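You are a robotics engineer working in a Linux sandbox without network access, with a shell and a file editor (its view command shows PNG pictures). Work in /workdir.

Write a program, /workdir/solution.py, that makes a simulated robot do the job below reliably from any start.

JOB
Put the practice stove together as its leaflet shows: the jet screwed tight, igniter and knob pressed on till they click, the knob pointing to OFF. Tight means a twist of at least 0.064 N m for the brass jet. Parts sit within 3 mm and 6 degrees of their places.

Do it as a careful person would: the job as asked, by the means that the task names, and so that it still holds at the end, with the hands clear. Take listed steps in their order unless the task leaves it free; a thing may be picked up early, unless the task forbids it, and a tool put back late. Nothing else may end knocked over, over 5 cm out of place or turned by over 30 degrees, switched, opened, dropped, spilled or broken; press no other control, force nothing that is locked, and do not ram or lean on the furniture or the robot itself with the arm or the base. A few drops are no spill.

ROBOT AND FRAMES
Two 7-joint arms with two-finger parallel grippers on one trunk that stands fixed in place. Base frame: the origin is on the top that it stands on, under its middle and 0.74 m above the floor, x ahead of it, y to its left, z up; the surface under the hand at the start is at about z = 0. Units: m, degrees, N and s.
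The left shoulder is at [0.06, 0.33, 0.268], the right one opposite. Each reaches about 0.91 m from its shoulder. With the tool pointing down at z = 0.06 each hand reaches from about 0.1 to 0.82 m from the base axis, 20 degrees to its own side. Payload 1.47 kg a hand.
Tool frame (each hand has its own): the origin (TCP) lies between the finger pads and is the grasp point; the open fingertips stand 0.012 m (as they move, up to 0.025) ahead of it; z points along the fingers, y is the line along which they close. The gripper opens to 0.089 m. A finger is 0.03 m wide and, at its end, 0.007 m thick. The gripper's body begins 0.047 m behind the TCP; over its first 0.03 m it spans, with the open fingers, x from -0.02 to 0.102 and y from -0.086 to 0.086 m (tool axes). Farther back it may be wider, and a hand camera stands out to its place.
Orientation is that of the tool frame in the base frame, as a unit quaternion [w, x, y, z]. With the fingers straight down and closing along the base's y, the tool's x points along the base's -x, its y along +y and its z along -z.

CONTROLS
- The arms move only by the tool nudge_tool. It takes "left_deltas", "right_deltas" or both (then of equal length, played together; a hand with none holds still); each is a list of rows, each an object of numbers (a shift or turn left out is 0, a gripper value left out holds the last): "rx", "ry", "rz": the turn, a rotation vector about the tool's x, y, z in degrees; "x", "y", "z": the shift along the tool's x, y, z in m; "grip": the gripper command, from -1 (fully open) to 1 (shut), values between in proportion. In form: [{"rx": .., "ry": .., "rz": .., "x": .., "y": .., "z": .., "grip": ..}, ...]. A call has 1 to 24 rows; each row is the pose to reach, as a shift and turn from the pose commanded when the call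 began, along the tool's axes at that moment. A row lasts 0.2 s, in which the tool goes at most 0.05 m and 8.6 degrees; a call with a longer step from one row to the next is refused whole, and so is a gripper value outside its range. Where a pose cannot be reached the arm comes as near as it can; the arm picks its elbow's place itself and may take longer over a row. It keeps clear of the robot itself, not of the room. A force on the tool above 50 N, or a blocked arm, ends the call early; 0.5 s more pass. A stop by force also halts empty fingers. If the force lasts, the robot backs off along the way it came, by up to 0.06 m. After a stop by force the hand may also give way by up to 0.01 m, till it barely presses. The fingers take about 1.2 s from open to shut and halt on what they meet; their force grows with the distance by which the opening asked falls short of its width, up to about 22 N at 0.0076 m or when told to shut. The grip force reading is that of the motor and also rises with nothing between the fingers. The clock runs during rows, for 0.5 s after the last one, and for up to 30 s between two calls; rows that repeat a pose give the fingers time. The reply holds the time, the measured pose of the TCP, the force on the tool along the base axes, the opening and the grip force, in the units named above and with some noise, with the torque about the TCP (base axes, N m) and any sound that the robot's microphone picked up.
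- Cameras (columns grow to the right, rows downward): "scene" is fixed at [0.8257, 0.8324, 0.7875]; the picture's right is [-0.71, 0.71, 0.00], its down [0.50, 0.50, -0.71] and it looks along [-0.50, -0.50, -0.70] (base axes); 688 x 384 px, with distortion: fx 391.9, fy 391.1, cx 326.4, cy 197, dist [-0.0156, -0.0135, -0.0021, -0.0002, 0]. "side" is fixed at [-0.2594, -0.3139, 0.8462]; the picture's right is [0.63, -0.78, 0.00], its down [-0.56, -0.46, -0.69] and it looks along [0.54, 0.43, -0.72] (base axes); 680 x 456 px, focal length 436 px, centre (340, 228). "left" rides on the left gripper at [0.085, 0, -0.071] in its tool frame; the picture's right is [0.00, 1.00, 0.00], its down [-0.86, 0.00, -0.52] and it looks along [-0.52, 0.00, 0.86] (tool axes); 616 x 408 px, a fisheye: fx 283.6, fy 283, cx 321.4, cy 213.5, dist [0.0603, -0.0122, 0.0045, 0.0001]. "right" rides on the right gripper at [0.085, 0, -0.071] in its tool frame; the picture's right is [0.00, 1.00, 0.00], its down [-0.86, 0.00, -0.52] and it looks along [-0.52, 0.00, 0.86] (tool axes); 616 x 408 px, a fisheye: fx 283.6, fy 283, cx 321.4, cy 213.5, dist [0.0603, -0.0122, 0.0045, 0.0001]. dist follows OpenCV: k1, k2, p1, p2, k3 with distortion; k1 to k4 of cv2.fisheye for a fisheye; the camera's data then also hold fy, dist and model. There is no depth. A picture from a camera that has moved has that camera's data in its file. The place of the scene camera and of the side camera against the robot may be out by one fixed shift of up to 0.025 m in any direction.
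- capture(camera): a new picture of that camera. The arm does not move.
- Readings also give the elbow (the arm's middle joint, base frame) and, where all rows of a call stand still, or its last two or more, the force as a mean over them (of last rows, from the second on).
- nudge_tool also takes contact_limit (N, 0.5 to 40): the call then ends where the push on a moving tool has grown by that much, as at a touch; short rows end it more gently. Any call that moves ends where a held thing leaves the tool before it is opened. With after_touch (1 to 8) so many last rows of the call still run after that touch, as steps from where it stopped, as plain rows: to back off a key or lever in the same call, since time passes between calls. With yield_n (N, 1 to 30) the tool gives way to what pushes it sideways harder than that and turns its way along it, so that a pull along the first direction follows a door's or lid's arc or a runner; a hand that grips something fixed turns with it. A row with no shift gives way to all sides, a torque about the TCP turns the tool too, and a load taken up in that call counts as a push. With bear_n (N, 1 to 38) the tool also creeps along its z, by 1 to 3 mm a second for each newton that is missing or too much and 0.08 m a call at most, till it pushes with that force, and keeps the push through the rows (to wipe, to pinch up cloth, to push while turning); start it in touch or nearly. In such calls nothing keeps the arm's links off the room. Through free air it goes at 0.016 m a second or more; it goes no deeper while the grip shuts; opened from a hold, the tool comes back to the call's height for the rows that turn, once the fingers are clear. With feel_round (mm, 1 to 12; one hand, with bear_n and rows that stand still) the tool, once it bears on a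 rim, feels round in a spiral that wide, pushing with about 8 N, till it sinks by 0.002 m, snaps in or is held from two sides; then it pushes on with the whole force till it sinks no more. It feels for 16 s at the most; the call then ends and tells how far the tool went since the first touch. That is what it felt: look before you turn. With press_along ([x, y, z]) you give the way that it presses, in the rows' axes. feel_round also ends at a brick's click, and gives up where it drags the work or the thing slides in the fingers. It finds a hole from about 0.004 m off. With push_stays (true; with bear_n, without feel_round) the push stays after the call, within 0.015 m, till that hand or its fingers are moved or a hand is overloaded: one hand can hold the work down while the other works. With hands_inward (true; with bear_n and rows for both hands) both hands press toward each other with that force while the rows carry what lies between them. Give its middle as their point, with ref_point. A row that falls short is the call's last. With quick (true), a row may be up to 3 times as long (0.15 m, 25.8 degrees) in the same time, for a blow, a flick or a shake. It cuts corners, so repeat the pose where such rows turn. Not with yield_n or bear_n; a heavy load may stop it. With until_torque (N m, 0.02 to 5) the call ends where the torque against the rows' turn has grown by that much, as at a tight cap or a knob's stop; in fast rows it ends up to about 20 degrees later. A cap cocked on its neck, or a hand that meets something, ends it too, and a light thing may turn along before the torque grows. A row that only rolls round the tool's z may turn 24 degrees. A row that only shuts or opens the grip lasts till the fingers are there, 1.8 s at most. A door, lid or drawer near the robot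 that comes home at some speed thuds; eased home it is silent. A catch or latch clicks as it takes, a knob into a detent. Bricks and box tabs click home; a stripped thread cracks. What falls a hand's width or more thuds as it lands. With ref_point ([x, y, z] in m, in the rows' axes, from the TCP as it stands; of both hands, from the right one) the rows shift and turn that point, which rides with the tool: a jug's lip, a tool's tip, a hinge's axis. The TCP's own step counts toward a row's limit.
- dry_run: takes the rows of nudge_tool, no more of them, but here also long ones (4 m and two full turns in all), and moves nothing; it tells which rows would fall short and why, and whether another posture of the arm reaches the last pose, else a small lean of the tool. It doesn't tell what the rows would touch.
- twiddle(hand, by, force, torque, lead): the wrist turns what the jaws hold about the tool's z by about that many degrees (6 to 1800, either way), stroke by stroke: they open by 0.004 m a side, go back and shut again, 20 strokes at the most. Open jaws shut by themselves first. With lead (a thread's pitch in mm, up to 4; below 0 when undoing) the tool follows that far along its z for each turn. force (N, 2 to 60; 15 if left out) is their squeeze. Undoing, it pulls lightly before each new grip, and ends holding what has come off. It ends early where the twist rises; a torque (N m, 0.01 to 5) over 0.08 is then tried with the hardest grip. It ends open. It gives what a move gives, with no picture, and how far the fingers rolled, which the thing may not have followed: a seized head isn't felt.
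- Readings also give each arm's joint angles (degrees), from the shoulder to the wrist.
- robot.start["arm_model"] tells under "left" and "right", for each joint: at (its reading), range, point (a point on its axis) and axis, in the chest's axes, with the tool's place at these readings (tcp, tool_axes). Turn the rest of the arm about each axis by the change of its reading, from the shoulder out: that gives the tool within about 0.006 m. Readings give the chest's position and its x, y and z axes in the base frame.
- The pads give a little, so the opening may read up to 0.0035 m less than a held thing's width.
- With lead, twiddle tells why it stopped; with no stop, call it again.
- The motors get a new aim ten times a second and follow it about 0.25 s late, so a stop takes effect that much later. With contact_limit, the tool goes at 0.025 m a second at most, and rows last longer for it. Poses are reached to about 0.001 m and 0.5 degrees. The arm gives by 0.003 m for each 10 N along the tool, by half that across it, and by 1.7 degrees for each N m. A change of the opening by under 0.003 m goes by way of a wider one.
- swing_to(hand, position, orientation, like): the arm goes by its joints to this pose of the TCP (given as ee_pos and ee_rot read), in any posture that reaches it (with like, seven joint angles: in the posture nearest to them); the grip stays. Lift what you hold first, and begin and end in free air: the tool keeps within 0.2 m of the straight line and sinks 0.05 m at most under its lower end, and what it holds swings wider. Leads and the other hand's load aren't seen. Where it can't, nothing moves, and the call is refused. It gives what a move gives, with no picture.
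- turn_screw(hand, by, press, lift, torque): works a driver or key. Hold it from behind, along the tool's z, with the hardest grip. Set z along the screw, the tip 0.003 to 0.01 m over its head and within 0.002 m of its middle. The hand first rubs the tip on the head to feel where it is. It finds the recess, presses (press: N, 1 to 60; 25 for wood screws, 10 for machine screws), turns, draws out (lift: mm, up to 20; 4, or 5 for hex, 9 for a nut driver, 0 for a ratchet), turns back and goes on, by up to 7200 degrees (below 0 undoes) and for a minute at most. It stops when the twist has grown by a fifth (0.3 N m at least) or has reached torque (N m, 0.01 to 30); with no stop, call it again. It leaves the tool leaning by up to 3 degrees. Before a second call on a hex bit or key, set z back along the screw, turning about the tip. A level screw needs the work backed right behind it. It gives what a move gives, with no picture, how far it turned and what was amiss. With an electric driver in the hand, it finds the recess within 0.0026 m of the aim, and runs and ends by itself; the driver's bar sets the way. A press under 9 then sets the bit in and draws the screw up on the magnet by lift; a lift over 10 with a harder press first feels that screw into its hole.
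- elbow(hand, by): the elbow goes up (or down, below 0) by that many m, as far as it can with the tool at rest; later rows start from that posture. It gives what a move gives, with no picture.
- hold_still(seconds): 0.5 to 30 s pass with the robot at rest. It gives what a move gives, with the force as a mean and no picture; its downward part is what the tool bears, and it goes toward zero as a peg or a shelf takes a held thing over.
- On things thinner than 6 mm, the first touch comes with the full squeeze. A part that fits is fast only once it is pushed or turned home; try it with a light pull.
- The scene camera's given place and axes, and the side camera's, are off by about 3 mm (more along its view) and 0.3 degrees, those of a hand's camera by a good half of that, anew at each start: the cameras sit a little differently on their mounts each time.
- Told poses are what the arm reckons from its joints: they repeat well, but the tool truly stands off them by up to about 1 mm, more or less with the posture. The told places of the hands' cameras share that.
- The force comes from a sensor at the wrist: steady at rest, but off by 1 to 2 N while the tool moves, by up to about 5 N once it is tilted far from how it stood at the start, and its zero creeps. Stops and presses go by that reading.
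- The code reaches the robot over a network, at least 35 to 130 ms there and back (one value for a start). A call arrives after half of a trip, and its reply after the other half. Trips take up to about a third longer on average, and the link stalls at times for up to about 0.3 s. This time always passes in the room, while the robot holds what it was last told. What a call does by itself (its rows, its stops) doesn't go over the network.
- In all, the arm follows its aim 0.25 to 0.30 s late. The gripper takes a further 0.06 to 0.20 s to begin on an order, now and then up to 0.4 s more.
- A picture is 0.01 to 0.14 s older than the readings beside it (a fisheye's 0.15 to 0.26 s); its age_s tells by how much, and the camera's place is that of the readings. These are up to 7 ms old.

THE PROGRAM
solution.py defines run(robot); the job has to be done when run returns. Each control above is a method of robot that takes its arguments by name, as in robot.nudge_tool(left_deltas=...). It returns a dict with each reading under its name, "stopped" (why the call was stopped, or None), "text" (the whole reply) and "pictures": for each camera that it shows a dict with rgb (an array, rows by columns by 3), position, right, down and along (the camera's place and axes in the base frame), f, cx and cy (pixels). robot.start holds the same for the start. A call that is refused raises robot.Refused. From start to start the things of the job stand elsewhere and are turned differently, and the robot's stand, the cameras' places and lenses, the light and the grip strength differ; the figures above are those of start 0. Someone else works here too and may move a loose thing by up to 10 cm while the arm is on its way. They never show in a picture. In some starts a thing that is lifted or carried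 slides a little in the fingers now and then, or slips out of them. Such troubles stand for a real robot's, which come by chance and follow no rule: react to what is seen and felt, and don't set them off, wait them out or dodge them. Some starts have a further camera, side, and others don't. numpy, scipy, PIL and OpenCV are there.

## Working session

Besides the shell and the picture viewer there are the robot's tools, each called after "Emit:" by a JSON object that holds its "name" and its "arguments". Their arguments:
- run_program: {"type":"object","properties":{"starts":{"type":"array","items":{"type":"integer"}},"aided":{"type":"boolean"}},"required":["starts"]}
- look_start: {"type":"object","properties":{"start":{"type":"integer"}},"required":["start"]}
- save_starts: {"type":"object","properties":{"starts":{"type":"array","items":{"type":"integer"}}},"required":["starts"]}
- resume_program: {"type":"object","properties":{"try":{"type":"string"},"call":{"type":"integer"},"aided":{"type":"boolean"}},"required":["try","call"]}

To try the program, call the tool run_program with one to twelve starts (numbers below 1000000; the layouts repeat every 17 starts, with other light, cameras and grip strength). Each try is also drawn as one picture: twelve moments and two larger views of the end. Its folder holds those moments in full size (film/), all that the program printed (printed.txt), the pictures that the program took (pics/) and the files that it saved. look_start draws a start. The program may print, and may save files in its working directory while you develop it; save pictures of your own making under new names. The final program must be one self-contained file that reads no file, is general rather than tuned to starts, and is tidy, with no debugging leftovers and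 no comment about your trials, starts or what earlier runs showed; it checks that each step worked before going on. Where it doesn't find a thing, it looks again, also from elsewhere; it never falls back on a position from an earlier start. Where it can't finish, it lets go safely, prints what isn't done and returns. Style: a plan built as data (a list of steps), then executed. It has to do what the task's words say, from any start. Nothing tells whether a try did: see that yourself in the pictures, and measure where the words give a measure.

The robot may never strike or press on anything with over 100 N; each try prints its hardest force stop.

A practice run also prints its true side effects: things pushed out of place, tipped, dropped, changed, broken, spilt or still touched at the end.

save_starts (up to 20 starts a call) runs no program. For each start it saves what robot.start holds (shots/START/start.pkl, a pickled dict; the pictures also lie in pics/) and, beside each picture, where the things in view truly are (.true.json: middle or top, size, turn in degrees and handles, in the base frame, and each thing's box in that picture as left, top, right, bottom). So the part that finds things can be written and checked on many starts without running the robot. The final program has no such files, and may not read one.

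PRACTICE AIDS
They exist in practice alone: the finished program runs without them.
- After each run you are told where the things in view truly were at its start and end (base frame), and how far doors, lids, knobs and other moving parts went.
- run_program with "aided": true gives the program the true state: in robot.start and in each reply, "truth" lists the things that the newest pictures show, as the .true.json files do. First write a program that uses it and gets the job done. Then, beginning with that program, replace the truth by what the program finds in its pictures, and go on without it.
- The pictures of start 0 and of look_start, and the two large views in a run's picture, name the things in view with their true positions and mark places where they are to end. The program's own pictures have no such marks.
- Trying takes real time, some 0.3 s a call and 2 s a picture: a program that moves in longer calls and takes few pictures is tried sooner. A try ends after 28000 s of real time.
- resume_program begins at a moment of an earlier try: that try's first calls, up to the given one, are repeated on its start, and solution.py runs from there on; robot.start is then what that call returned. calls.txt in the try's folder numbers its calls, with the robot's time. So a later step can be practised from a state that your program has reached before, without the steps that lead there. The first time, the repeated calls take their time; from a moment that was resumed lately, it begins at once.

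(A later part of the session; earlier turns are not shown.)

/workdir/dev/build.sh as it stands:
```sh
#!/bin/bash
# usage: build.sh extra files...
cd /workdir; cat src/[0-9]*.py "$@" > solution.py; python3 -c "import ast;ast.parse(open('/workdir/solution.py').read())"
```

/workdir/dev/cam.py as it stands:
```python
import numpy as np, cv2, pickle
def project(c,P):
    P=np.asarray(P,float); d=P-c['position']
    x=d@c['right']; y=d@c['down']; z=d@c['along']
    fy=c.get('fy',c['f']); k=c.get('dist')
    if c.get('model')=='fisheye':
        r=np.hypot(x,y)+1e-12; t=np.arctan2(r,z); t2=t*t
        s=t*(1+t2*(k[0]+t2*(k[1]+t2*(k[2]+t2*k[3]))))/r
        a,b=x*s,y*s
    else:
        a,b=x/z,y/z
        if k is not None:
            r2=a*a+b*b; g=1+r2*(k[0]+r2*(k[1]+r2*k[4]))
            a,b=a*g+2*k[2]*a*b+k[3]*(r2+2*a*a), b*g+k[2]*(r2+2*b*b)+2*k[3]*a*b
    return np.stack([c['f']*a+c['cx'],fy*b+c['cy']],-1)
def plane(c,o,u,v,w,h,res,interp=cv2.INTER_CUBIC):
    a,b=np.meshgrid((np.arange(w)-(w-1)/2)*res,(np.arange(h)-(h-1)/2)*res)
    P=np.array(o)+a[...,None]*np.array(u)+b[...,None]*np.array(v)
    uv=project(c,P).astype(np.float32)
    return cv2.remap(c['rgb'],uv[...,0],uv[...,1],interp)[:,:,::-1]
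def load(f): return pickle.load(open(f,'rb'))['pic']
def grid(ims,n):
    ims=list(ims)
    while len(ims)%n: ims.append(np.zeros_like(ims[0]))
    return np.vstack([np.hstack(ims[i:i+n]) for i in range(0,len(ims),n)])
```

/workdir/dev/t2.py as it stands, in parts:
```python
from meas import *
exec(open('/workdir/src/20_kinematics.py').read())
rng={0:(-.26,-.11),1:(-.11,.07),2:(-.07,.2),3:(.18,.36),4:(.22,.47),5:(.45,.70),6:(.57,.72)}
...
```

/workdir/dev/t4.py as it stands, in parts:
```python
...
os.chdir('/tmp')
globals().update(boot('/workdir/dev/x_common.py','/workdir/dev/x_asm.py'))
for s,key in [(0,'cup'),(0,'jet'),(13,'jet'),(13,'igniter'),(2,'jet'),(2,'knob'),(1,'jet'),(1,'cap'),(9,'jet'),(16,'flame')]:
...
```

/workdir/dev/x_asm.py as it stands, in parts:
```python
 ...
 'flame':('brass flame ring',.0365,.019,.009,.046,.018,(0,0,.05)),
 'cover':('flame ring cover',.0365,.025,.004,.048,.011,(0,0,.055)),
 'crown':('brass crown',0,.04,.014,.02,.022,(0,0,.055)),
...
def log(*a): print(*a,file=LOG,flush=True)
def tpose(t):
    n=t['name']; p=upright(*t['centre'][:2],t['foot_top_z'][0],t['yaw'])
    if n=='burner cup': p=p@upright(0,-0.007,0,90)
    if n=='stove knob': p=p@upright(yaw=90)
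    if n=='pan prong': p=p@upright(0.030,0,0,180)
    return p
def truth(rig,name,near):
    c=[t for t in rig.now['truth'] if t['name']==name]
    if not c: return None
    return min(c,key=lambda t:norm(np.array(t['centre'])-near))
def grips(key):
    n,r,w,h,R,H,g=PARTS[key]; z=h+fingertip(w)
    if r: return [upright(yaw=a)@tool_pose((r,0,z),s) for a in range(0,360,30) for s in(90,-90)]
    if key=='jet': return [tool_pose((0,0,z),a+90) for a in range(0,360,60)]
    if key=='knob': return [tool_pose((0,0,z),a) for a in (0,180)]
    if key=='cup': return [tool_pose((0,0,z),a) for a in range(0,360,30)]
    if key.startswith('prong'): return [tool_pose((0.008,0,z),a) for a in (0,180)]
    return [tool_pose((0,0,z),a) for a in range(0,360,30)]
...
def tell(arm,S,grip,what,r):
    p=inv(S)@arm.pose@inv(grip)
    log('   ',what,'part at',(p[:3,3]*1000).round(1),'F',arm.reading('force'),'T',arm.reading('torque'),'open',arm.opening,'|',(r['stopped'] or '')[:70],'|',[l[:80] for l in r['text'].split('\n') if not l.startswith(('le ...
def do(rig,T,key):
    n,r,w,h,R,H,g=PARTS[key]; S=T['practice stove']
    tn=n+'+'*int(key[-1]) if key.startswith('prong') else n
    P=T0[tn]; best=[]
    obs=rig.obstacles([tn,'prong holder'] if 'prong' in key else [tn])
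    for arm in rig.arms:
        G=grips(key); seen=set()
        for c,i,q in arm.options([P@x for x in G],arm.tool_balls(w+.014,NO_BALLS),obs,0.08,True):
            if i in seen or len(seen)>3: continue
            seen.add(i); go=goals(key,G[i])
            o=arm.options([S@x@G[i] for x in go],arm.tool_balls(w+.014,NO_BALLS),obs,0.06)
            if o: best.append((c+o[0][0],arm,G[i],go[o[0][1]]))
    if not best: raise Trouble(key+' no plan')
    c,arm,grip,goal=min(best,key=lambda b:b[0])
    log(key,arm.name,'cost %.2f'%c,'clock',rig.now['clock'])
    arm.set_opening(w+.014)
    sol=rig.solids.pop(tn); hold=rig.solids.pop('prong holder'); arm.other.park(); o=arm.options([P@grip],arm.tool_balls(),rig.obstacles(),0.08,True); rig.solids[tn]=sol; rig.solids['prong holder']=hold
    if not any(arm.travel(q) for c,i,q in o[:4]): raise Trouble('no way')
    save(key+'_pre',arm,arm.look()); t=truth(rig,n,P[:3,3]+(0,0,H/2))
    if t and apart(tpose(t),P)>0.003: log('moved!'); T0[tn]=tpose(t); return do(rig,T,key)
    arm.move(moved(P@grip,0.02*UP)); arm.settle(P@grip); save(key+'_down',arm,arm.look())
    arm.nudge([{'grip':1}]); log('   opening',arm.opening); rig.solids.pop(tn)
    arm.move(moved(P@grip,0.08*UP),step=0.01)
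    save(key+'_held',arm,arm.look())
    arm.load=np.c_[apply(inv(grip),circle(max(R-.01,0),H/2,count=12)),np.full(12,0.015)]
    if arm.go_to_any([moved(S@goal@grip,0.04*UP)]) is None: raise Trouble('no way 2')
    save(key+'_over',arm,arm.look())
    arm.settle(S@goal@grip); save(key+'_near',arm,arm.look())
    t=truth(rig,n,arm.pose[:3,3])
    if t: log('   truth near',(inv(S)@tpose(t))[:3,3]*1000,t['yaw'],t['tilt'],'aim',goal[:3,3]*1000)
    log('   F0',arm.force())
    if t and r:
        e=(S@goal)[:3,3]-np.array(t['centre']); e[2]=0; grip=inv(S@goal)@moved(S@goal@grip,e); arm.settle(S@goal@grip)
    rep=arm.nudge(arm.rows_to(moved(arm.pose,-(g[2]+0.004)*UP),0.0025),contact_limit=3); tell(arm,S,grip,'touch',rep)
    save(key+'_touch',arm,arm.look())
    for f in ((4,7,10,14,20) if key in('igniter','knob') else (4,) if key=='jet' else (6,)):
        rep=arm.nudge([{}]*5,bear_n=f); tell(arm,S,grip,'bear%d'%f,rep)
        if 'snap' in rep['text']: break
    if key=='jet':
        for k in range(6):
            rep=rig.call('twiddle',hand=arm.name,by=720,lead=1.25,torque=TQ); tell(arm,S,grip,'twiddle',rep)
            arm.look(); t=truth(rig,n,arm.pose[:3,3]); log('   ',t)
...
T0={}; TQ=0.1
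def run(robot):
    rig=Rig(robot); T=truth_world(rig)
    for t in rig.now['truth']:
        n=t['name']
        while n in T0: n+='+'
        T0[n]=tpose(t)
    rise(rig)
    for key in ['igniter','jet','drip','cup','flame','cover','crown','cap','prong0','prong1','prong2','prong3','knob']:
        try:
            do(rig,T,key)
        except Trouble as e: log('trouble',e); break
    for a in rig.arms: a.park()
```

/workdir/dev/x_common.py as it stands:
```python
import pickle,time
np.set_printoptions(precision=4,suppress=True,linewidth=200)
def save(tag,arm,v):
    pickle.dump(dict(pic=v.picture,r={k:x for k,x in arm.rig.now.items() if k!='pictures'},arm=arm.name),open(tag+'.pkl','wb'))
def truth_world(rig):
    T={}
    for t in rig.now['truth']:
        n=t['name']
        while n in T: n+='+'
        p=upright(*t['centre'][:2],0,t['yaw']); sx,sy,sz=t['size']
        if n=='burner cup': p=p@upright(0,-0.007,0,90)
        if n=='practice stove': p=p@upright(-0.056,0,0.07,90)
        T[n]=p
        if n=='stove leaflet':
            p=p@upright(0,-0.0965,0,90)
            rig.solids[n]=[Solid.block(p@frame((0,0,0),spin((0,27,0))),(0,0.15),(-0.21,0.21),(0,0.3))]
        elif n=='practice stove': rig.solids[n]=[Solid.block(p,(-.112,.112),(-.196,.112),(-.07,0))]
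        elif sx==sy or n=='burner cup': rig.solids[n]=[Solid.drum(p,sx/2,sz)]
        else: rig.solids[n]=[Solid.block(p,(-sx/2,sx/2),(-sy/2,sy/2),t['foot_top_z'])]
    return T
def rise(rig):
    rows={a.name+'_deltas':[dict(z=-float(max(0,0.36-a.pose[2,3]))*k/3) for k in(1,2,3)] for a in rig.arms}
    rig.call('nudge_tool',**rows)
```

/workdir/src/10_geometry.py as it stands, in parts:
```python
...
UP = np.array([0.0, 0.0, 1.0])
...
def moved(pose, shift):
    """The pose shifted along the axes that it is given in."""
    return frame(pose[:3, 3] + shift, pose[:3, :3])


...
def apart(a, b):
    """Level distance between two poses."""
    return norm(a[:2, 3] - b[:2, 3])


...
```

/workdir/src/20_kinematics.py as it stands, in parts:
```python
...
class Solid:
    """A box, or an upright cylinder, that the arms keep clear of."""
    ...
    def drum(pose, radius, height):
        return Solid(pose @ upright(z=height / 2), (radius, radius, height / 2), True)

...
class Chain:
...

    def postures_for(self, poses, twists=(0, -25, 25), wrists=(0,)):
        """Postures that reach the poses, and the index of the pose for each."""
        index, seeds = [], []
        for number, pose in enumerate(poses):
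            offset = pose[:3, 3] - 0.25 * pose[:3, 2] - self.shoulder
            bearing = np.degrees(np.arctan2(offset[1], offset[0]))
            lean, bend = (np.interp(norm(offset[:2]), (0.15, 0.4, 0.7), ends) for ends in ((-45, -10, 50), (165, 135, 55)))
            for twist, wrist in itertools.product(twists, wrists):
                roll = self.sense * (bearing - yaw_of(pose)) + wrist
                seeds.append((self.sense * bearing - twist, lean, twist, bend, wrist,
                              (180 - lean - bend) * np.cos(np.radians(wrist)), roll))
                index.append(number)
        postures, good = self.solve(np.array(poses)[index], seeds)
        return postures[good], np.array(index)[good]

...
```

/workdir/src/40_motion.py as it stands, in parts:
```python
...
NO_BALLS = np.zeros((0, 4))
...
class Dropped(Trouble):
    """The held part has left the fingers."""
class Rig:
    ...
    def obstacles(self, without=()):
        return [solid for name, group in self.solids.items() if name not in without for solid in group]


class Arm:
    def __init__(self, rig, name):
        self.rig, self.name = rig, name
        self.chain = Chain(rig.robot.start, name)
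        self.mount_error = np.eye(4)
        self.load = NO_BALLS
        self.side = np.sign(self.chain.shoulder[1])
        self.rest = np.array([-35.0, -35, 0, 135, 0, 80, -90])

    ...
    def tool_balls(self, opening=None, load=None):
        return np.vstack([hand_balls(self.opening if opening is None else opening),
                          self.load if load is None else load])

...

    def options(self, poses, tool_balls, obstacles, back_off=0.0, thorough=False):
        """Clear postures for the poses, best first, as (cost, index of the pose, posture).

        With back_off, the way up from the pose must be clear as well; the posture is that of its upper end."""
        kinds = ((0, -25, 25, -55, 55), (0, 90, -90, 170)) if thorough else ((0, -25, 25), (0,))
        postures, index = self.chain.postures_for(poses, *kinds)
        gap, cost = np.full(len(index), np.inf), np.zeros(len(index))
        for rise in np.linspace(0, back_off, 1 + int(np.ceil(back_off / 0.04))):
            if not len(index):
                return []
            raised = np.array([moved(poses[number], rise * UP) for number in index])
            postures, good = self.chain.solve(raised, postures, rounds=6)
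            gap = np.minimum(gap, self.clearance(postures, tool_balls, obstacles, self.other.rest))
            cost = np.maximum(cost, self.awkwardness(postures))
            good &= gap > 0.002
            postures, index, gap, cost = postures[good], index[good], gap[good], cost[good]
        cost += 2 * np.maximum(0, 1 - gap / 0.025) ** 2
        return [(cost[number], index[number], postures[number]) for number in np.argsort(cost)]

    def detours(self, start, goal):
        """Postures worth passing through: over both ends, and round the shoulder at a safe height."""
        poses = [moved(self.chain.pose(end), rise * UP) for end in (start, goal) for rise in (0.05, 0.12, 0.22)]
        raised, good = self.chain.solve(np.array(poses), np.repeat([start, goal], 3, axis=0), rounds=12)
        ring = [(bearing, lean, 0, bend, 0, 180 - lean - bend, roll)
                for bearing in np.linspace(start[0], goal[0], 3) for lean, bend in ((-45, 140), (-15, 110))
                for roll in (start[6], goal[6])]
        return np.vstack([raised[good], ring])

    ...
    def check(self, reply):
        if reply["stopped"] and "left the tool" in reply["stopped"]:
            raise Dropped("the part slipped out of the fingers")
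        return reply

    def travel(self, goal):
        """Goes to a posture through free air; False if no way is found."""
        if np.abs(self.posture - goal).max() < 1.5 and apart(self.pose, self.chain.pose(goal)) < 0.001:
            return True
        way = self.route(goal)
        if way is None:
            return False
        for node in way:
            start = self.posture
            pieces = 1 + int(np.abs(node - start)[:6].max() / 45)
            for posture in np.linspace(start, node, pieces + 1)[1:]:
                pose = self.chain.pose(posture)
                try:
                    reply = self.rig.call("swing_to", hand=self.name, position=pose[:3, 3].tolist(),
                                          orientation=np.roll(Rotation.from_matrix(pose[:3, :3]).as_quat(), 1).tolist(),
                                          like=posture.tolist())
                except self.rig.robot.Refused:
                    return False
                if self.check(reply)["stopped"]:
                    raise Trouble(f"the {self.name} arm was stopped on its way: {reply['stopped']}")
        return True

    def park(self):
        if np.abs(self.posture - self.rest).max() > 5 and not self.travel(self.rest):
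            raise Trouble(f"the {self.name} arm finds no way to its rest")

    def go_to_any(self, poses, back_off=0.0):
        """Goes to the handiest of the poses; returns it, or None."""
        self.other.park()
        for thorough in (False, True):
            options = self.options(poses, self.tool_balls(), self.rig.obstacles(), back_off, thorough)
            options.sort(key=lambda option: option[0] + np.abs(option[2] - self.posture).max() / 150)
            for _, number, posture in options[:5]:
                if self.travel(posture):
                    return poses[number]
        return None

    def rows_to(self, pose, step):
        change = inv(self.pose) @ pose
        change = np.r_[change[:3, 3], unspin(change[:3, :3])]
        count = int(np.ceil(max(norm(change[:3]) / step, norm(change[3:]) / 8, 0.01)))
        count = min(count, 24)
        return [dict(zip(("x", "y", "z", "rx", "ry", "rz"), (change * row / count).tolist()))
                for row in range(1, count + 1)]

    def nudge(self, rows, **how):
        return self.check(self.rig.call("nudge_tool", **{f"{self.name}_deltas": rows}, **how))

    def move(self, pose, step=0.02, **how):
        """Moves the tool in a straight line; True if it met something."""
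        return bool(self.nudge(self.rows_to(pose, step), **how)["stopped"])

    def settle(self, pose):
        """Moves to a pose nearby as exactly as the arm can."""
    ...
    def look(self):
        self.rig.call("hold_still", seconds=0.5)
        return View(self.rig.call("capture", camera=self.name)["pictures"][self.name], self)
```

```bash
cd /workdir/dev; cat > c1.py <<'E'
import pickle,glob,numpy as np,cv2
from cam import *
np.set_printoptions(precision=2,suppress=True,linewidth=200)
rows=[];S={}
for d in sorted(glob.glob('/workdir/runs/010_*')):
    st=pickle.load(open(d+'/start.pkl','rb'))
    for a in('left','right'):
        tc=[]
        for k in range(4):
            c=load(f'{d}/sv_{a}{k}.pkl'); f=c['rgb'].astype(float)
            g=(f[...,1]>1.12*f[...,0])&(f[...,1]>1.08*f[...,2])&(f[...,1]>30)
            t=np.median(f[g],0); tc.append(np.r_[t[1],t[0]/t[1],t[2]/t[1]])
            n=f/t*[0.72,1,0.76]
            for th in st['truth']:
                x,y,z=th['centre']; an=np.linspace(0,6.28,12)
                R,Z={'drip ring':(.077,.007),'burner cup':(.025,.01),'brass flame ring':(.038,.018),'flame ring cover':(.037,.011),'brass crown':(.016,.022),'crown cap':(.012,.012),'brass jet':(.003,.012),'spark igniter':(.002,.012),'stove knob':(.012,.01),'practice stove':(.04,.07),'prong holder':(.02,.02),'stove leaflet':(.02,.2),'pan prong':(0.001,.08)}[th['name']]
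                if np.hypot(x-c['position'][0],y-c['position'][1])>0.25: continue
                uv=project(c,np.c_[x+R*np.cos(an),y+R*np.sin(an),an*0+Z]).round().astype(int)
                if (uv[:,1]>240).any() or (uv<0).any() or (uv[:,0]>615).any(): continue
                S.setdefault(th['name'],[]).append(n[uv[:,1],uv[:,0]])
            S.setdefault('table',[]).append(n[g][::3000])
        print(d[-2:],a,np.array(tc).ravel())
for k,v in S.items():
    v=np.vstack(v)+1e-3; print('%-18s'%k,len(v),'G',np.percentile(v[:,1],[3,25,50,75,97]),'R/G',np.percentile(v[:,0]/v[:,1],[3,25,50,75,97]),'B/G',np.percentile(v[:,2]/v[:,1],[3,25,50,75,97]))
E
python3 c1.py
```

```text
17 left [108.     0.8    0.78 107.     0.79   0.78 108.     0.79   0.78 107.     0.8    0.79]
17 right [ 96.     0.81   0.78 106.     0.81   0.78 102.     0.81   0.77 100.     0.81   0.78]
18 left [ 98.     0.84   0.74  93.     0.83   0.75 108.     0.81   0.75  92.     0.83   0.74]
18 right [104.     0.83   0.76 101.     0.82   0.75 111.     0.82   0.75  93.     0.84   0.74]
19 left [102.     0.77   0.79  96.     0.77   0.78  93.     0.77   0.78  96.     0.78   0.79]
19 right [ 92.     0.76   0.84 104.     0.77   0.84 102.     0.76   0.83  97.     0.76   0.84]
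20 left [105.     0.81   0.75 118.     0.81   0.75 107.     0.81   0.75 113.     0.81   0.75]
20 right [122.     0.85   0.75 130.     0.85   0.75 129.     0.85   0.74 120.     0.86   0.75]
21 left [ 94.     0.84   0.76 101.     0.84   0.76  90.     0.84   0.76  90.     0.86   0.77]
21 right [102.     0.81   0.77  99.     0.82   0.78  95.     0.81   0.78 106.     0.82   0.78]
22 left [105.     0.77   0.77 100.     0.77   0.78 104.     0.77   0.77  99.     0.77   0.78]
22 right [111.     0.79   0.79 113.     0.79   0.79 111.     0.78   0.78 112.     0.79   0.79]
23 left [117.     0.84   0.77 118.     0.84   0.76 128.     0.83   0.76 120.     0.83   0.77]
23 right [113.     0.83   0.77 123.     0.83   0.77 117.     0.83   0.77 121.     0.83   0.77]
24 left [105.     0.81   0.79 111.     0.81   0.79 116.     0.8    0.78  99.     0.81   0.79]
24 right [106.     0.77   0.78  97.     0.77   0.78 105.     0.76   0.77  95.     0.77   0.78]
25 left [102.     0.84   0.76  97.     0.85   0.76  87.     0.83   0.75  90.     0.83   0.76]
25 right [107.     0.83   0.78  99.     0.83   0.77 114.     0.82   0.77 101.     0.82   0.77]
27 left [120.     0.73   0.86 130.     0.74   0.85 110.     0.74   0.85 118.     0.74   0.86]
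27 right [109.     0.82   0.8  112.     0.82   0.79 110.     0.82   0.8  103.     0.82   0.8 ]
28 left [124.     0.78   0.78 119.     0.78   0.78 101.     0.77   0.78 109.     0.78   0.78]
28 right [ 99.     0.79   0.77 114.     0.79   0.77 110.     0.78   0.76 126.     0.79   0.77]
31 left [90.    0.78  0.81 95.    0.77  0.8  98.    0.78  0.81 99.    0.77  0.81]
31 right [103.     0.78   0.82 103.     0.77   0.82 102.     0.76   0.8  105.     0.77   0.81]
brass flame ring   72 G [0.52 0.69 0.78 0.85 1.15] R/G [1.2  1.22 1.22 1.24 1.27] B/G [0.34 0.37 0.39 0.41 0.42]
spark igniter      108 G [0.69 0.92 1.18 1.32 1.61] R/G [0.86 0.9  0.92 0.93 0.95] B/G [0.8  0.85 0.87 0.89 0.91]
table              2749 G [0.59 0.9  0.99 1.06 1.18] R/G [0.69 0.71 0.72 0.73 0.78] B/G [0.73 0.75 0.76 0.77 0.8 ]
drip ring          108 G [0.9  1.   1.2  1.46 2.15] R/G [0.89 0.93 0.95 0.96 0.98] B/G [0.85 0.87 0.88 0.9  0.94]
stove leaflet      216 G [0.64 1.19 1.33 1.48 1.58] R/G [0.92 0.94 0.96 0.97 0.99] B/G [0.81 0.84 0.88 0.9  0.92]
pan prong          792 G [0.26 0.36 0.4  0.42 0.46] R/G [0.91 0.94 0.95 0.98 1.1 ] B/G [0.77 0.89 0.91 0.93 0.96]
flame ring cover   48 G [0.38 0.39 0.41 0.43 0.47] R/G [0.92 0.93 0.94 0.96 0.97] B/G [0.89 0.91 0.91 0.93 0.95]
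brass crown        168 G [0.42 0.64 0.76 0.84 1.19] R/G [1.02 1.16 1.2  1.22 1.31] B/G [0.33 0.41 0.43 0.47 0.57]
prong holder       156 G [0.19 0.43 0.75 0.9  1.08] R/G [0.93 1.12 1.19 1.22 1.26] B/G [0.53 0.58 0.61 0.73 0.93]
burner cup         84 G [0.07 0.5  0.57 0.71 0.85] R/G [0.85 0.92 0.93 0.94 0.98] B/G [0.63 0.92 0.93 0.95 0.96]
practice stove     240 G [1.28 1.59 1.66 1.7  1.83] R/G [0.94 0.95 0.96 0.97 0.98] B/G [0.81 0.83 0.83 0.84 0.88]
crown cap          108 G [0.3  0.36 0.39 0.42 0.47] R/G [0.89 0.93 0.95 0.96 0.99] B/G [0.87 0.91 0.92 0.94 0.97]
brass jet          108 G [0.38 0.53 0.64 0.75 1.3 ] R/G [0.83 1.11 1.14 1.17 1.26] B/G [0.19 0.37 0.42 0.48 0.63]
stove knob         120 G [0.16 0.28 0.35 0.47 1.83] R/G [1.14 2.45 3.05 3.39 4.18] B/G [0.67 0.78 0.82 0.87 0.92]
```

```bash
cd /workdir; python3 - <<'E'
s=open('src/40_motion.py').read()
s=s.replace('''        self.load = NO_BALLS
''','''        self.load, self.held_width = NO_BALLS, None
''')
s=s.replace('''    def options(self, poses, tool_balls, obstacles, back_off=0.0, thorough=False):
        """Clear postures for the poses, best first, as (cost, index of the pose, posture).

        With back_off, the way up from the pose must be clear as well; the posture is that of its upper end."""
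        kinds = ((0, -25, 25, -55, 55), (0, 90, -90, 170)) if thorough else ((0, -25, 25), (0,))
        postures, index = self.chain.postures_for(poses, *kinds)
''','''    def options(self, poses, tool_balls, obstacles, back_off=0.0, wrist=None):
        """Clear postures for the poses, best first, as (cost, index of the pose, posture).

        With back_off, the way up from the pose must be clear as well; the posture is that of its upper end.
        With wrist, the sixth joint has to bend to that side."""
        postures, index = self.chain.postures_for(poses)
        if wrist is not None:
            keep = postures[:, 5] * wrist > 0
            postures, index = postures[keep], index[keep]
''')
s=s.replace('''        ring = [(bearing, lean, 0, bend, 0, 180 - lean - bend, roll)
                for bearing in np.linspace(start[0], goal[0], 3) for lean, bend in ((-45, 140), (-15, 110))
                for roll in (start[6], goal[6])]
''','''        ring = [(bearing, lean, 0, bend, 0, 180 - lean - bend, end[6]) if end[5] > 0 else
                (bearing, lean, 0, bend, 165 * np.sign(end[4]), lean + bend - 180, end[6])
                for bearing in np.linspace(start[0], goal[0], 3) for lean, bend in ((-45, 140), (-15, 110))
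                for end in (start, goal)]
''')
s=s.replace('''        if reply["stopped"] and "left the tool" in reply["stopped"]:
            raise Dropped("the part slipped out of the fingers")
''','''        if self.held_width is not None and ("left the tool" in (reply["stopped"] or "")
                                            or self.opening < min(0.5 * self.held_width, self.held_width - 0.001)):
            raise Dropped("the part slipped out of the fingers")
''')
s=s.replace('''            pieces = 1 + int(np.abs(node - start)[:6].max() / 45)
            for posture in np.linspace(start, node, pieces + 1)[1:]:
                pose = self.chain.pose(posture)
''','''            shares = list(np.linspace(0, 1, 2 + int(np.abs(node - start)[:6].max() / 45))[1:])
            if start[5] * node[5] < 0:
                shares.append(start[5] / (start[5] - node[5]))
            for share in sorted(shares):
                posture = start + share * (node - start)
                pose = self.chain.pose(posture)
''')
s=s.replace('''        for thorough in (False, True):
            options = self.options(poses, self.tool_balls(), self.rig.obstacles(), back_off, thorough)
            options.sort(key=lambda option: option[0] + np.abs(option[2] - self.posture).max() / 150)
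            for _, number, posture in options[:5]:
                if self.travel(posture):
                    return poses[number]
''','''        wrist = None if self.held_width is None else self.posture[5]
        options = self.options(poses, self.tool_balls(), self.rig.obstacles(), back_off, wrist)
        options.sort(key=lambda option: option[0] + np.abs(option[2] - self.posture).max() / 150)
        for _, number, posture in options[:8]:
            if self.travel(posture):
                return poses[number]
''')
open('src/40_motion.py','w').write(s)
s=open('src/20_kinematics.py').read()
s=s.replace("def postures_for(self, poses, twists=(0, -25, 25), wrists=(0,)):","def postures_for(self, poses, twists=(0, -25, 25, -55, 55), wrists=(0, 165, -165)):")
open('src/20_kinematics.py','w').write(s)
s=open('dev/x_asm.py').read()
s=s.replace("0.08,True)","0.08)").replace("obs,0.06)","obs,0.06,q[5])")
s=s.replace("    arm.nudge([{'grip':1}]); log('   opening',arm.opening); rig.solids.pop(tn)","""    t=truth(rig,n,P[:3,3]+(0,0,H/2))
    if t and apart(tpose(t),P)>0.003:
        log('moved!'); T0[tn]=tpose(t); arm.move(moved(arm.pose,0.1*UP)); rig.solids[tn]=[Solid.drum(tpose(t),R,H)]; return do(rig,T,key)
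    arm.nudge([{'grip':1}]); log('   opening',arm.opening); rig.solids.pop(tn); arm.held_width=arm.opening""")
a=s.index("    rep=arm.nudge(arm.rows_to(moved(arm.pose,-(g[2]"); b=s.index("    if key=='jet':\n        for k")
s=s[:a]+"""    an=np.radians(137*len(key)+rig.now['clock']*50); off=0.0028*np.array([np.cos(an),np.sin(an),0]); arm.settle(moved(arm.pose,off)); log('   off',off*1000)
    low={'cover':0.0315,'crown':0.028}.get(key,-0.004)
    rep=arm.nudge(arm.rows_to(moved(arm.pose,-(g[2]-low)*UP),0.0025),contact_limit=3); tell(arm,S,grip,'touch',rep)
    save(key+'_touch',arm,arm.look())
    if rep['stopped']:
        rep=arm.nudge([{}]*2,bear_n=8 if key in('igniter','knob') else 5,feel_round=5); tell(arm,S,grip,'feel',rep); log('      ',rep['stopped'])
    save(key+'_in',arm,arm.look())
    arm.held_width=None
"""+s[b:]
s=s.replace("TQ=0.1","TQ=0.15").replace("('flame ring cover',.0365,.025,.004","('flame ring cover',.034,.028,.005")
s=s.replace("    for a in rig.arms: a.park()","    for a in rig.arms: a.held_width=None; a.park()")
open('dev/x_asm.py','w').write(s)
E
dev/build.sh dev/x_common.py dev/x_asm.py
```

```text
(no output)
```

Emit:
{"name": "run_program", "arguments": {"starts": [5,9,16,15], "aided": true}}

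```text
start 5: the program ran to its end; ended at 695 s after 498 calls; force stops 0; side effects: none; picture: runs/015_start5/film.png
truly, at the start (base frame, m): drip ring middle [0.398, 0.58, 0.007], turned -101.0 degrees; burner cup middle [0.32, 0.334, 0.018], turned 13.0 degrees; brass flame ring middle [0.143, 0.517, 0.009], turned 98.0 degrees; flame ring cover middle [0.196, -0.2, 0.006], turned -86.0 degrees; brass crown middle [0.485, -0.012, 0.011], turned 33.0 degrees; crown cap middle [0.376, -0.454, 0.007], turned -20.0 degrees; pan prong middle [0.476, -0.163, 0.044], turned -178.0 degrees; pan prong middle [0.478, -0.213, 0.044], turned -178.0 degrees; pan prong middle [0.48, -0.263, 0.044], turned -178.0 degrees; pan prong middle [0.482, -0.313, 0.044], turned -178.0 degrees; brass jet middle [0.096, 0.143, 0.008], turned -58.0 degrees; spark igniter middle [0.216, 0.321, 0.017], turned 129.0 degrees; stove knob middle [0.124, 0.012, 0.014], turned 99.0 degrees; practice stove middle [0.32, 0.074, 0.047], turned -90.0 degrees; prong holder middle [0.473, -0.238, 0.018], turned -88.0 degrees; stove leaflet middle [0.635, 0.126, 0.133], turned -89.0 degrees
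truly, at the end (base frame, m): drip ring middle [0.321, 0.13, 0.077], turned -153.0 degrees; burner cup middle [0.326, 0.13, 0.088], turned -92.0 degrees; brass flame ring middle [0.318, 0.131, 0.097], turned -146.0 degrees; flame ring cover middle [0.318, 0.13, 0.106], turned 0.0 degrees; brass crown middle [0.32, 0.13, 0.11], turned 61.0 degrees; crown cap middle [0.32, 0.13, 0.122], turned 90.0 degrees; pan prong middle [0.377, 0.187, 0.106], turned 45.0 degrees; pan prong middle [0.264, 0.187, 0.106], turned 135.0 degrees; pan prong middle [0.263, 0.073, 0.106], turned -135.0 degrees; pan prong middle [0.377, 0.073, 0.106], turned -45.0 degrees; brass jet middle [0.32, 0.13, 0.078], turned 150.0 degrees; spark igniter middle [0.373, 0.13, 0.087], turned -60.0 degrees; stove knob middle [0.124, 0.012, 0.014], turned 99.0 degrees; prong holder middle [0.471, -0.238, 0.018], turned -88.0 degrees

start 9: the program ran to its end; ended at 58 s after 44 calls; force stops 0; side effects: none; picture: runs/015_start9/film.png
truly, at the start (base frame, m): drip ring middle [0.464, 0.519, 0.007], turned -164.0 degrees; burner cup middle [0.276, 0.36, 0.018], turned -14.0 degrees; brass flame ring middle [0.165, 0.484, 0.009], turned 2.0 degrees; flame ring cover middle [0.076, -0.134, 0.006], turned 0.0 degrees; brass crown middle [0.379, -0.17, 0.011], turned -141.0 degrees; crown cap middle [0.302, -0.283, 0.007], turned 114.0 degrees; pan prong middle [0.523, -0.172, 0.044], turned 176.0 degrees; pan prong middle [0.52, -0.222, 0.044], turned 176.0 degrees; pan prong middle [0.517, -0.272, 0.044], turned 176.0 degrees; pan prong middle [0.513, -0.322, 0.044], turned 176.0 degrees; brass jet middle [0.133, 0.198, 0.008], turned -57.0 degrees; spark igniter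 middle [0.308, 0.273, 0.017], turned 143.0 degrees; stove knob middle [0.175, -0.18, 0.014], turned 9.0 degrees; prong holder middle [0.512, -0.246, 0.018], turned -94.0 degrees; practice stove middle [0.32, 0.074, 0.047], turned -90.0 degrees; stove leaflet middle [0.614, 0.107, 0.133], turned -86.0 degrees
truly, at the end (base frame, m): drip ring middle [0.464, 0.519, 0.007], turned -164.0 degrees; burner cup middle [0.276, 0.36, 0.018], turned -14.0 degrees; brass flame ring middle [0.165, 0.484, 0.009], turned 2.0 degrees; flame ring cover middle [0.076, -0.134, 0.006], turned 0.0 degrees; brass crown middle [0.379, -0.17, 0.011], turned -141.0 degrees; crown cap middle [0.302, -0.283, 0.007], turned 114.0 degrees; pan prong middle [0.523, -0.172, 0.044], turned 176.0 degrees; pan prong middle [0.52, -0.222, 0.044], turned 176.0 degrees; pan prong middle [0.517, -0.272, 0.044], turned 176.0 degrees; pan prong middle [0.513, -0.322, 0.044], turned 176.0 degrees; brass jet middle [0.133, 0.198, 0.008], turned -57.0 degrees; spark igniter middle [0.38, 0.128, 0.091], turned 36.0 degrees; stove knob middle [0.175, -0.18, 0.014], turned 9.0 degrees; prong holder middle [0.512, -0.246, 0.018], turned -94.0 degrees

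start 16: the program ran to its end; ended at 823 s after 551 calls; force stops 0; side effects: none; picture: runs/015_start16/film.png
truly, at the start (base frame, m): drip ring middle [0.463, 0.41, 0.007], turned 79.0 degrees; burner cup middle [0.241, 0.251, 0.018], turned 18.0 degrees; brass flame ring middle [0.207, 0.438, 0.009], turned 59.0 degrees; flame ring cover middle [0.309, -0.41, 0.006], turned 88.0 degrees; brass crown middle [0.225, -0.272, 0.011], turned -163.0 degrees; crown cap middle [0.079, -0.14, 0.007], turned -147.0 degrees; pan prong middle [0.515, -0.258, 0.044], turned 171.0 degrees; pan prong middle [0.507, -0.308, 0.044], turned 171.0 degrees; pan prong middle [0.5, -0.357, 0.044], turned 171.0 degrees; pan prong middle [0.492, -0.406, 0.044], turned 171.0 degrees; brass jet middle [0.166, -0.103, 0.008], turned 15.0 degrees; spark igniter middle [0.105, 0.014, 0.017], turned -71.0 degrees; stove knob middle [0.302, -0.287, 0.014], turned -171.0 degrees; prong holder middle [0.497, -0.331, 0.018], turned -99.0 degrees; stove leaflet middle [0.625, 0.002, 0.133], turned -88.0 degrees; practice stove middle [0.32, -0.026, 0.047], turned -90.0 degrees
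truly, at the end (base frame, m): drip ring middle [0.32, 0.03, 0.077], turned -34.0 degrees; burner cup middle [0.328, 0.03, 0.088], turned -89.0 degrees; brass flame ring middle [0.322, 0.03, 0.097], turned -57.0 degrees; flame ring cover middle [0.322, 0.03, 0.106], turned -176.0 degrees; brass crown middle [0.322, 0.03, 0.11], turned 120.0 degrees; crown cap middle [0.323, 0.029, 0.122], turned -30.0 degrees; pan prong middle [0.377, 0.086, 0.106], turned 45.0 degrees; pan prong middle [0.264, 0.087, 0.106], turned 135.0 degrees; pan prong middle [0.263, -0.027, 0.106], turned -135.0 degrees; pan prong middle [0.376, -0.027, 0.106], turned -45.0 degrees; brass jet middle [0.32, 0.03, 0.078], turned 120.0 degrees; spark igniter middle [0.373, 0.03, 0.088], turned -22.0 degrees; stove knob middle [0.32, -0.12, 0.086], turned -90.0 degrees; prong holder middle [0.495, -0.331, 0.018], turned -99.0 degrees

start 15: the program ran to its end; ended at 335 s after 185 calls; force stops 0; side effects: none; picture: runs/015_start15/film.png
truly, at the start (base frame, m): drip ring middle [0.447, 0.526, 0.007], turned -74.0 degrees; burner cup middle [0.293, 0.313, 0.018], turned 3.0 degrees; brass flame ring middle [0.172, 0.493, 0.009], turned -98.0 degrees; flame ring cover middle [0.297, -0.175, 0.006], turned -90.0 degrees; brass crown middle [0.089, -0.195, 0.011], turned 30.0 degrees; crown cap middle [0.329, -0.302, 0.007], turned -78.0 degrees; pan prong middle [0.521, -0.176, 0.044], turned 170.0 degrees; pan prong middle [0.512, -0.225, 0.044], turned 170.0 degrees; pan prong middle [0.503, -0.274, 0.044], turned 170.0 degrees; pan prong middle [0.494, -0.323, 0.044], turned 170.0 degrees; brass jet middle [0.484, 0.256, 0.008], turned 74.0 degrees; spark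 igniter middle [0.161, -0.007, 0.017], turned 18.0 degrees; stove knob middle [0.18, -0.15, 0.014], turned 6.0 degrees; prong holder middle [0.502, -0.249, 0.018], turned -100.0 degrees; practice stove middle [0.32, 0.074, 0.047], turned -90.0 degrees; stove leaflet middle [0.629, 0.1, 0.133], turned -90.0 degrees
truly, at the end (base frame, m): drip ring middle [0.321, 0.131, 0.077], turned -89.0 degrees; burner cup middle [0.327, 0.129, 0.088], turned -90.0 degrees; brass flame ring middle [0.352, 0.352, 0.009], turned 57.0 degrees; flame ring cover middle [0.297, -0.175, 0.006], turned -90.0 degrees; brass crown middle [0.089, -0.195, 0.011], turned 30.0 degrees; crown cap middle [0.329, -0.302, 0.007], turned -78.0 degrees; pan prong middle [0.521, -0.176, 0.044], turned 170.0 degrees; pan prong middle [0.512, -0.225, 0.044], turned 170.0 degrees; pan prong middle [0.503, -0.274, 0.044], turned 170.0 degrees; pan prong middle [0.494, -0.323, 0.044], turned 170.0 degrees; spark igniter middle [0.373, 0.13, 0.087], turned -128.0 degrees; stove knob middle [0.18, -0.15, 0.014], turned 6.0 degrees; prong holder middle [0.502, -0.249, 0.018], turned -100.0 degrees
```

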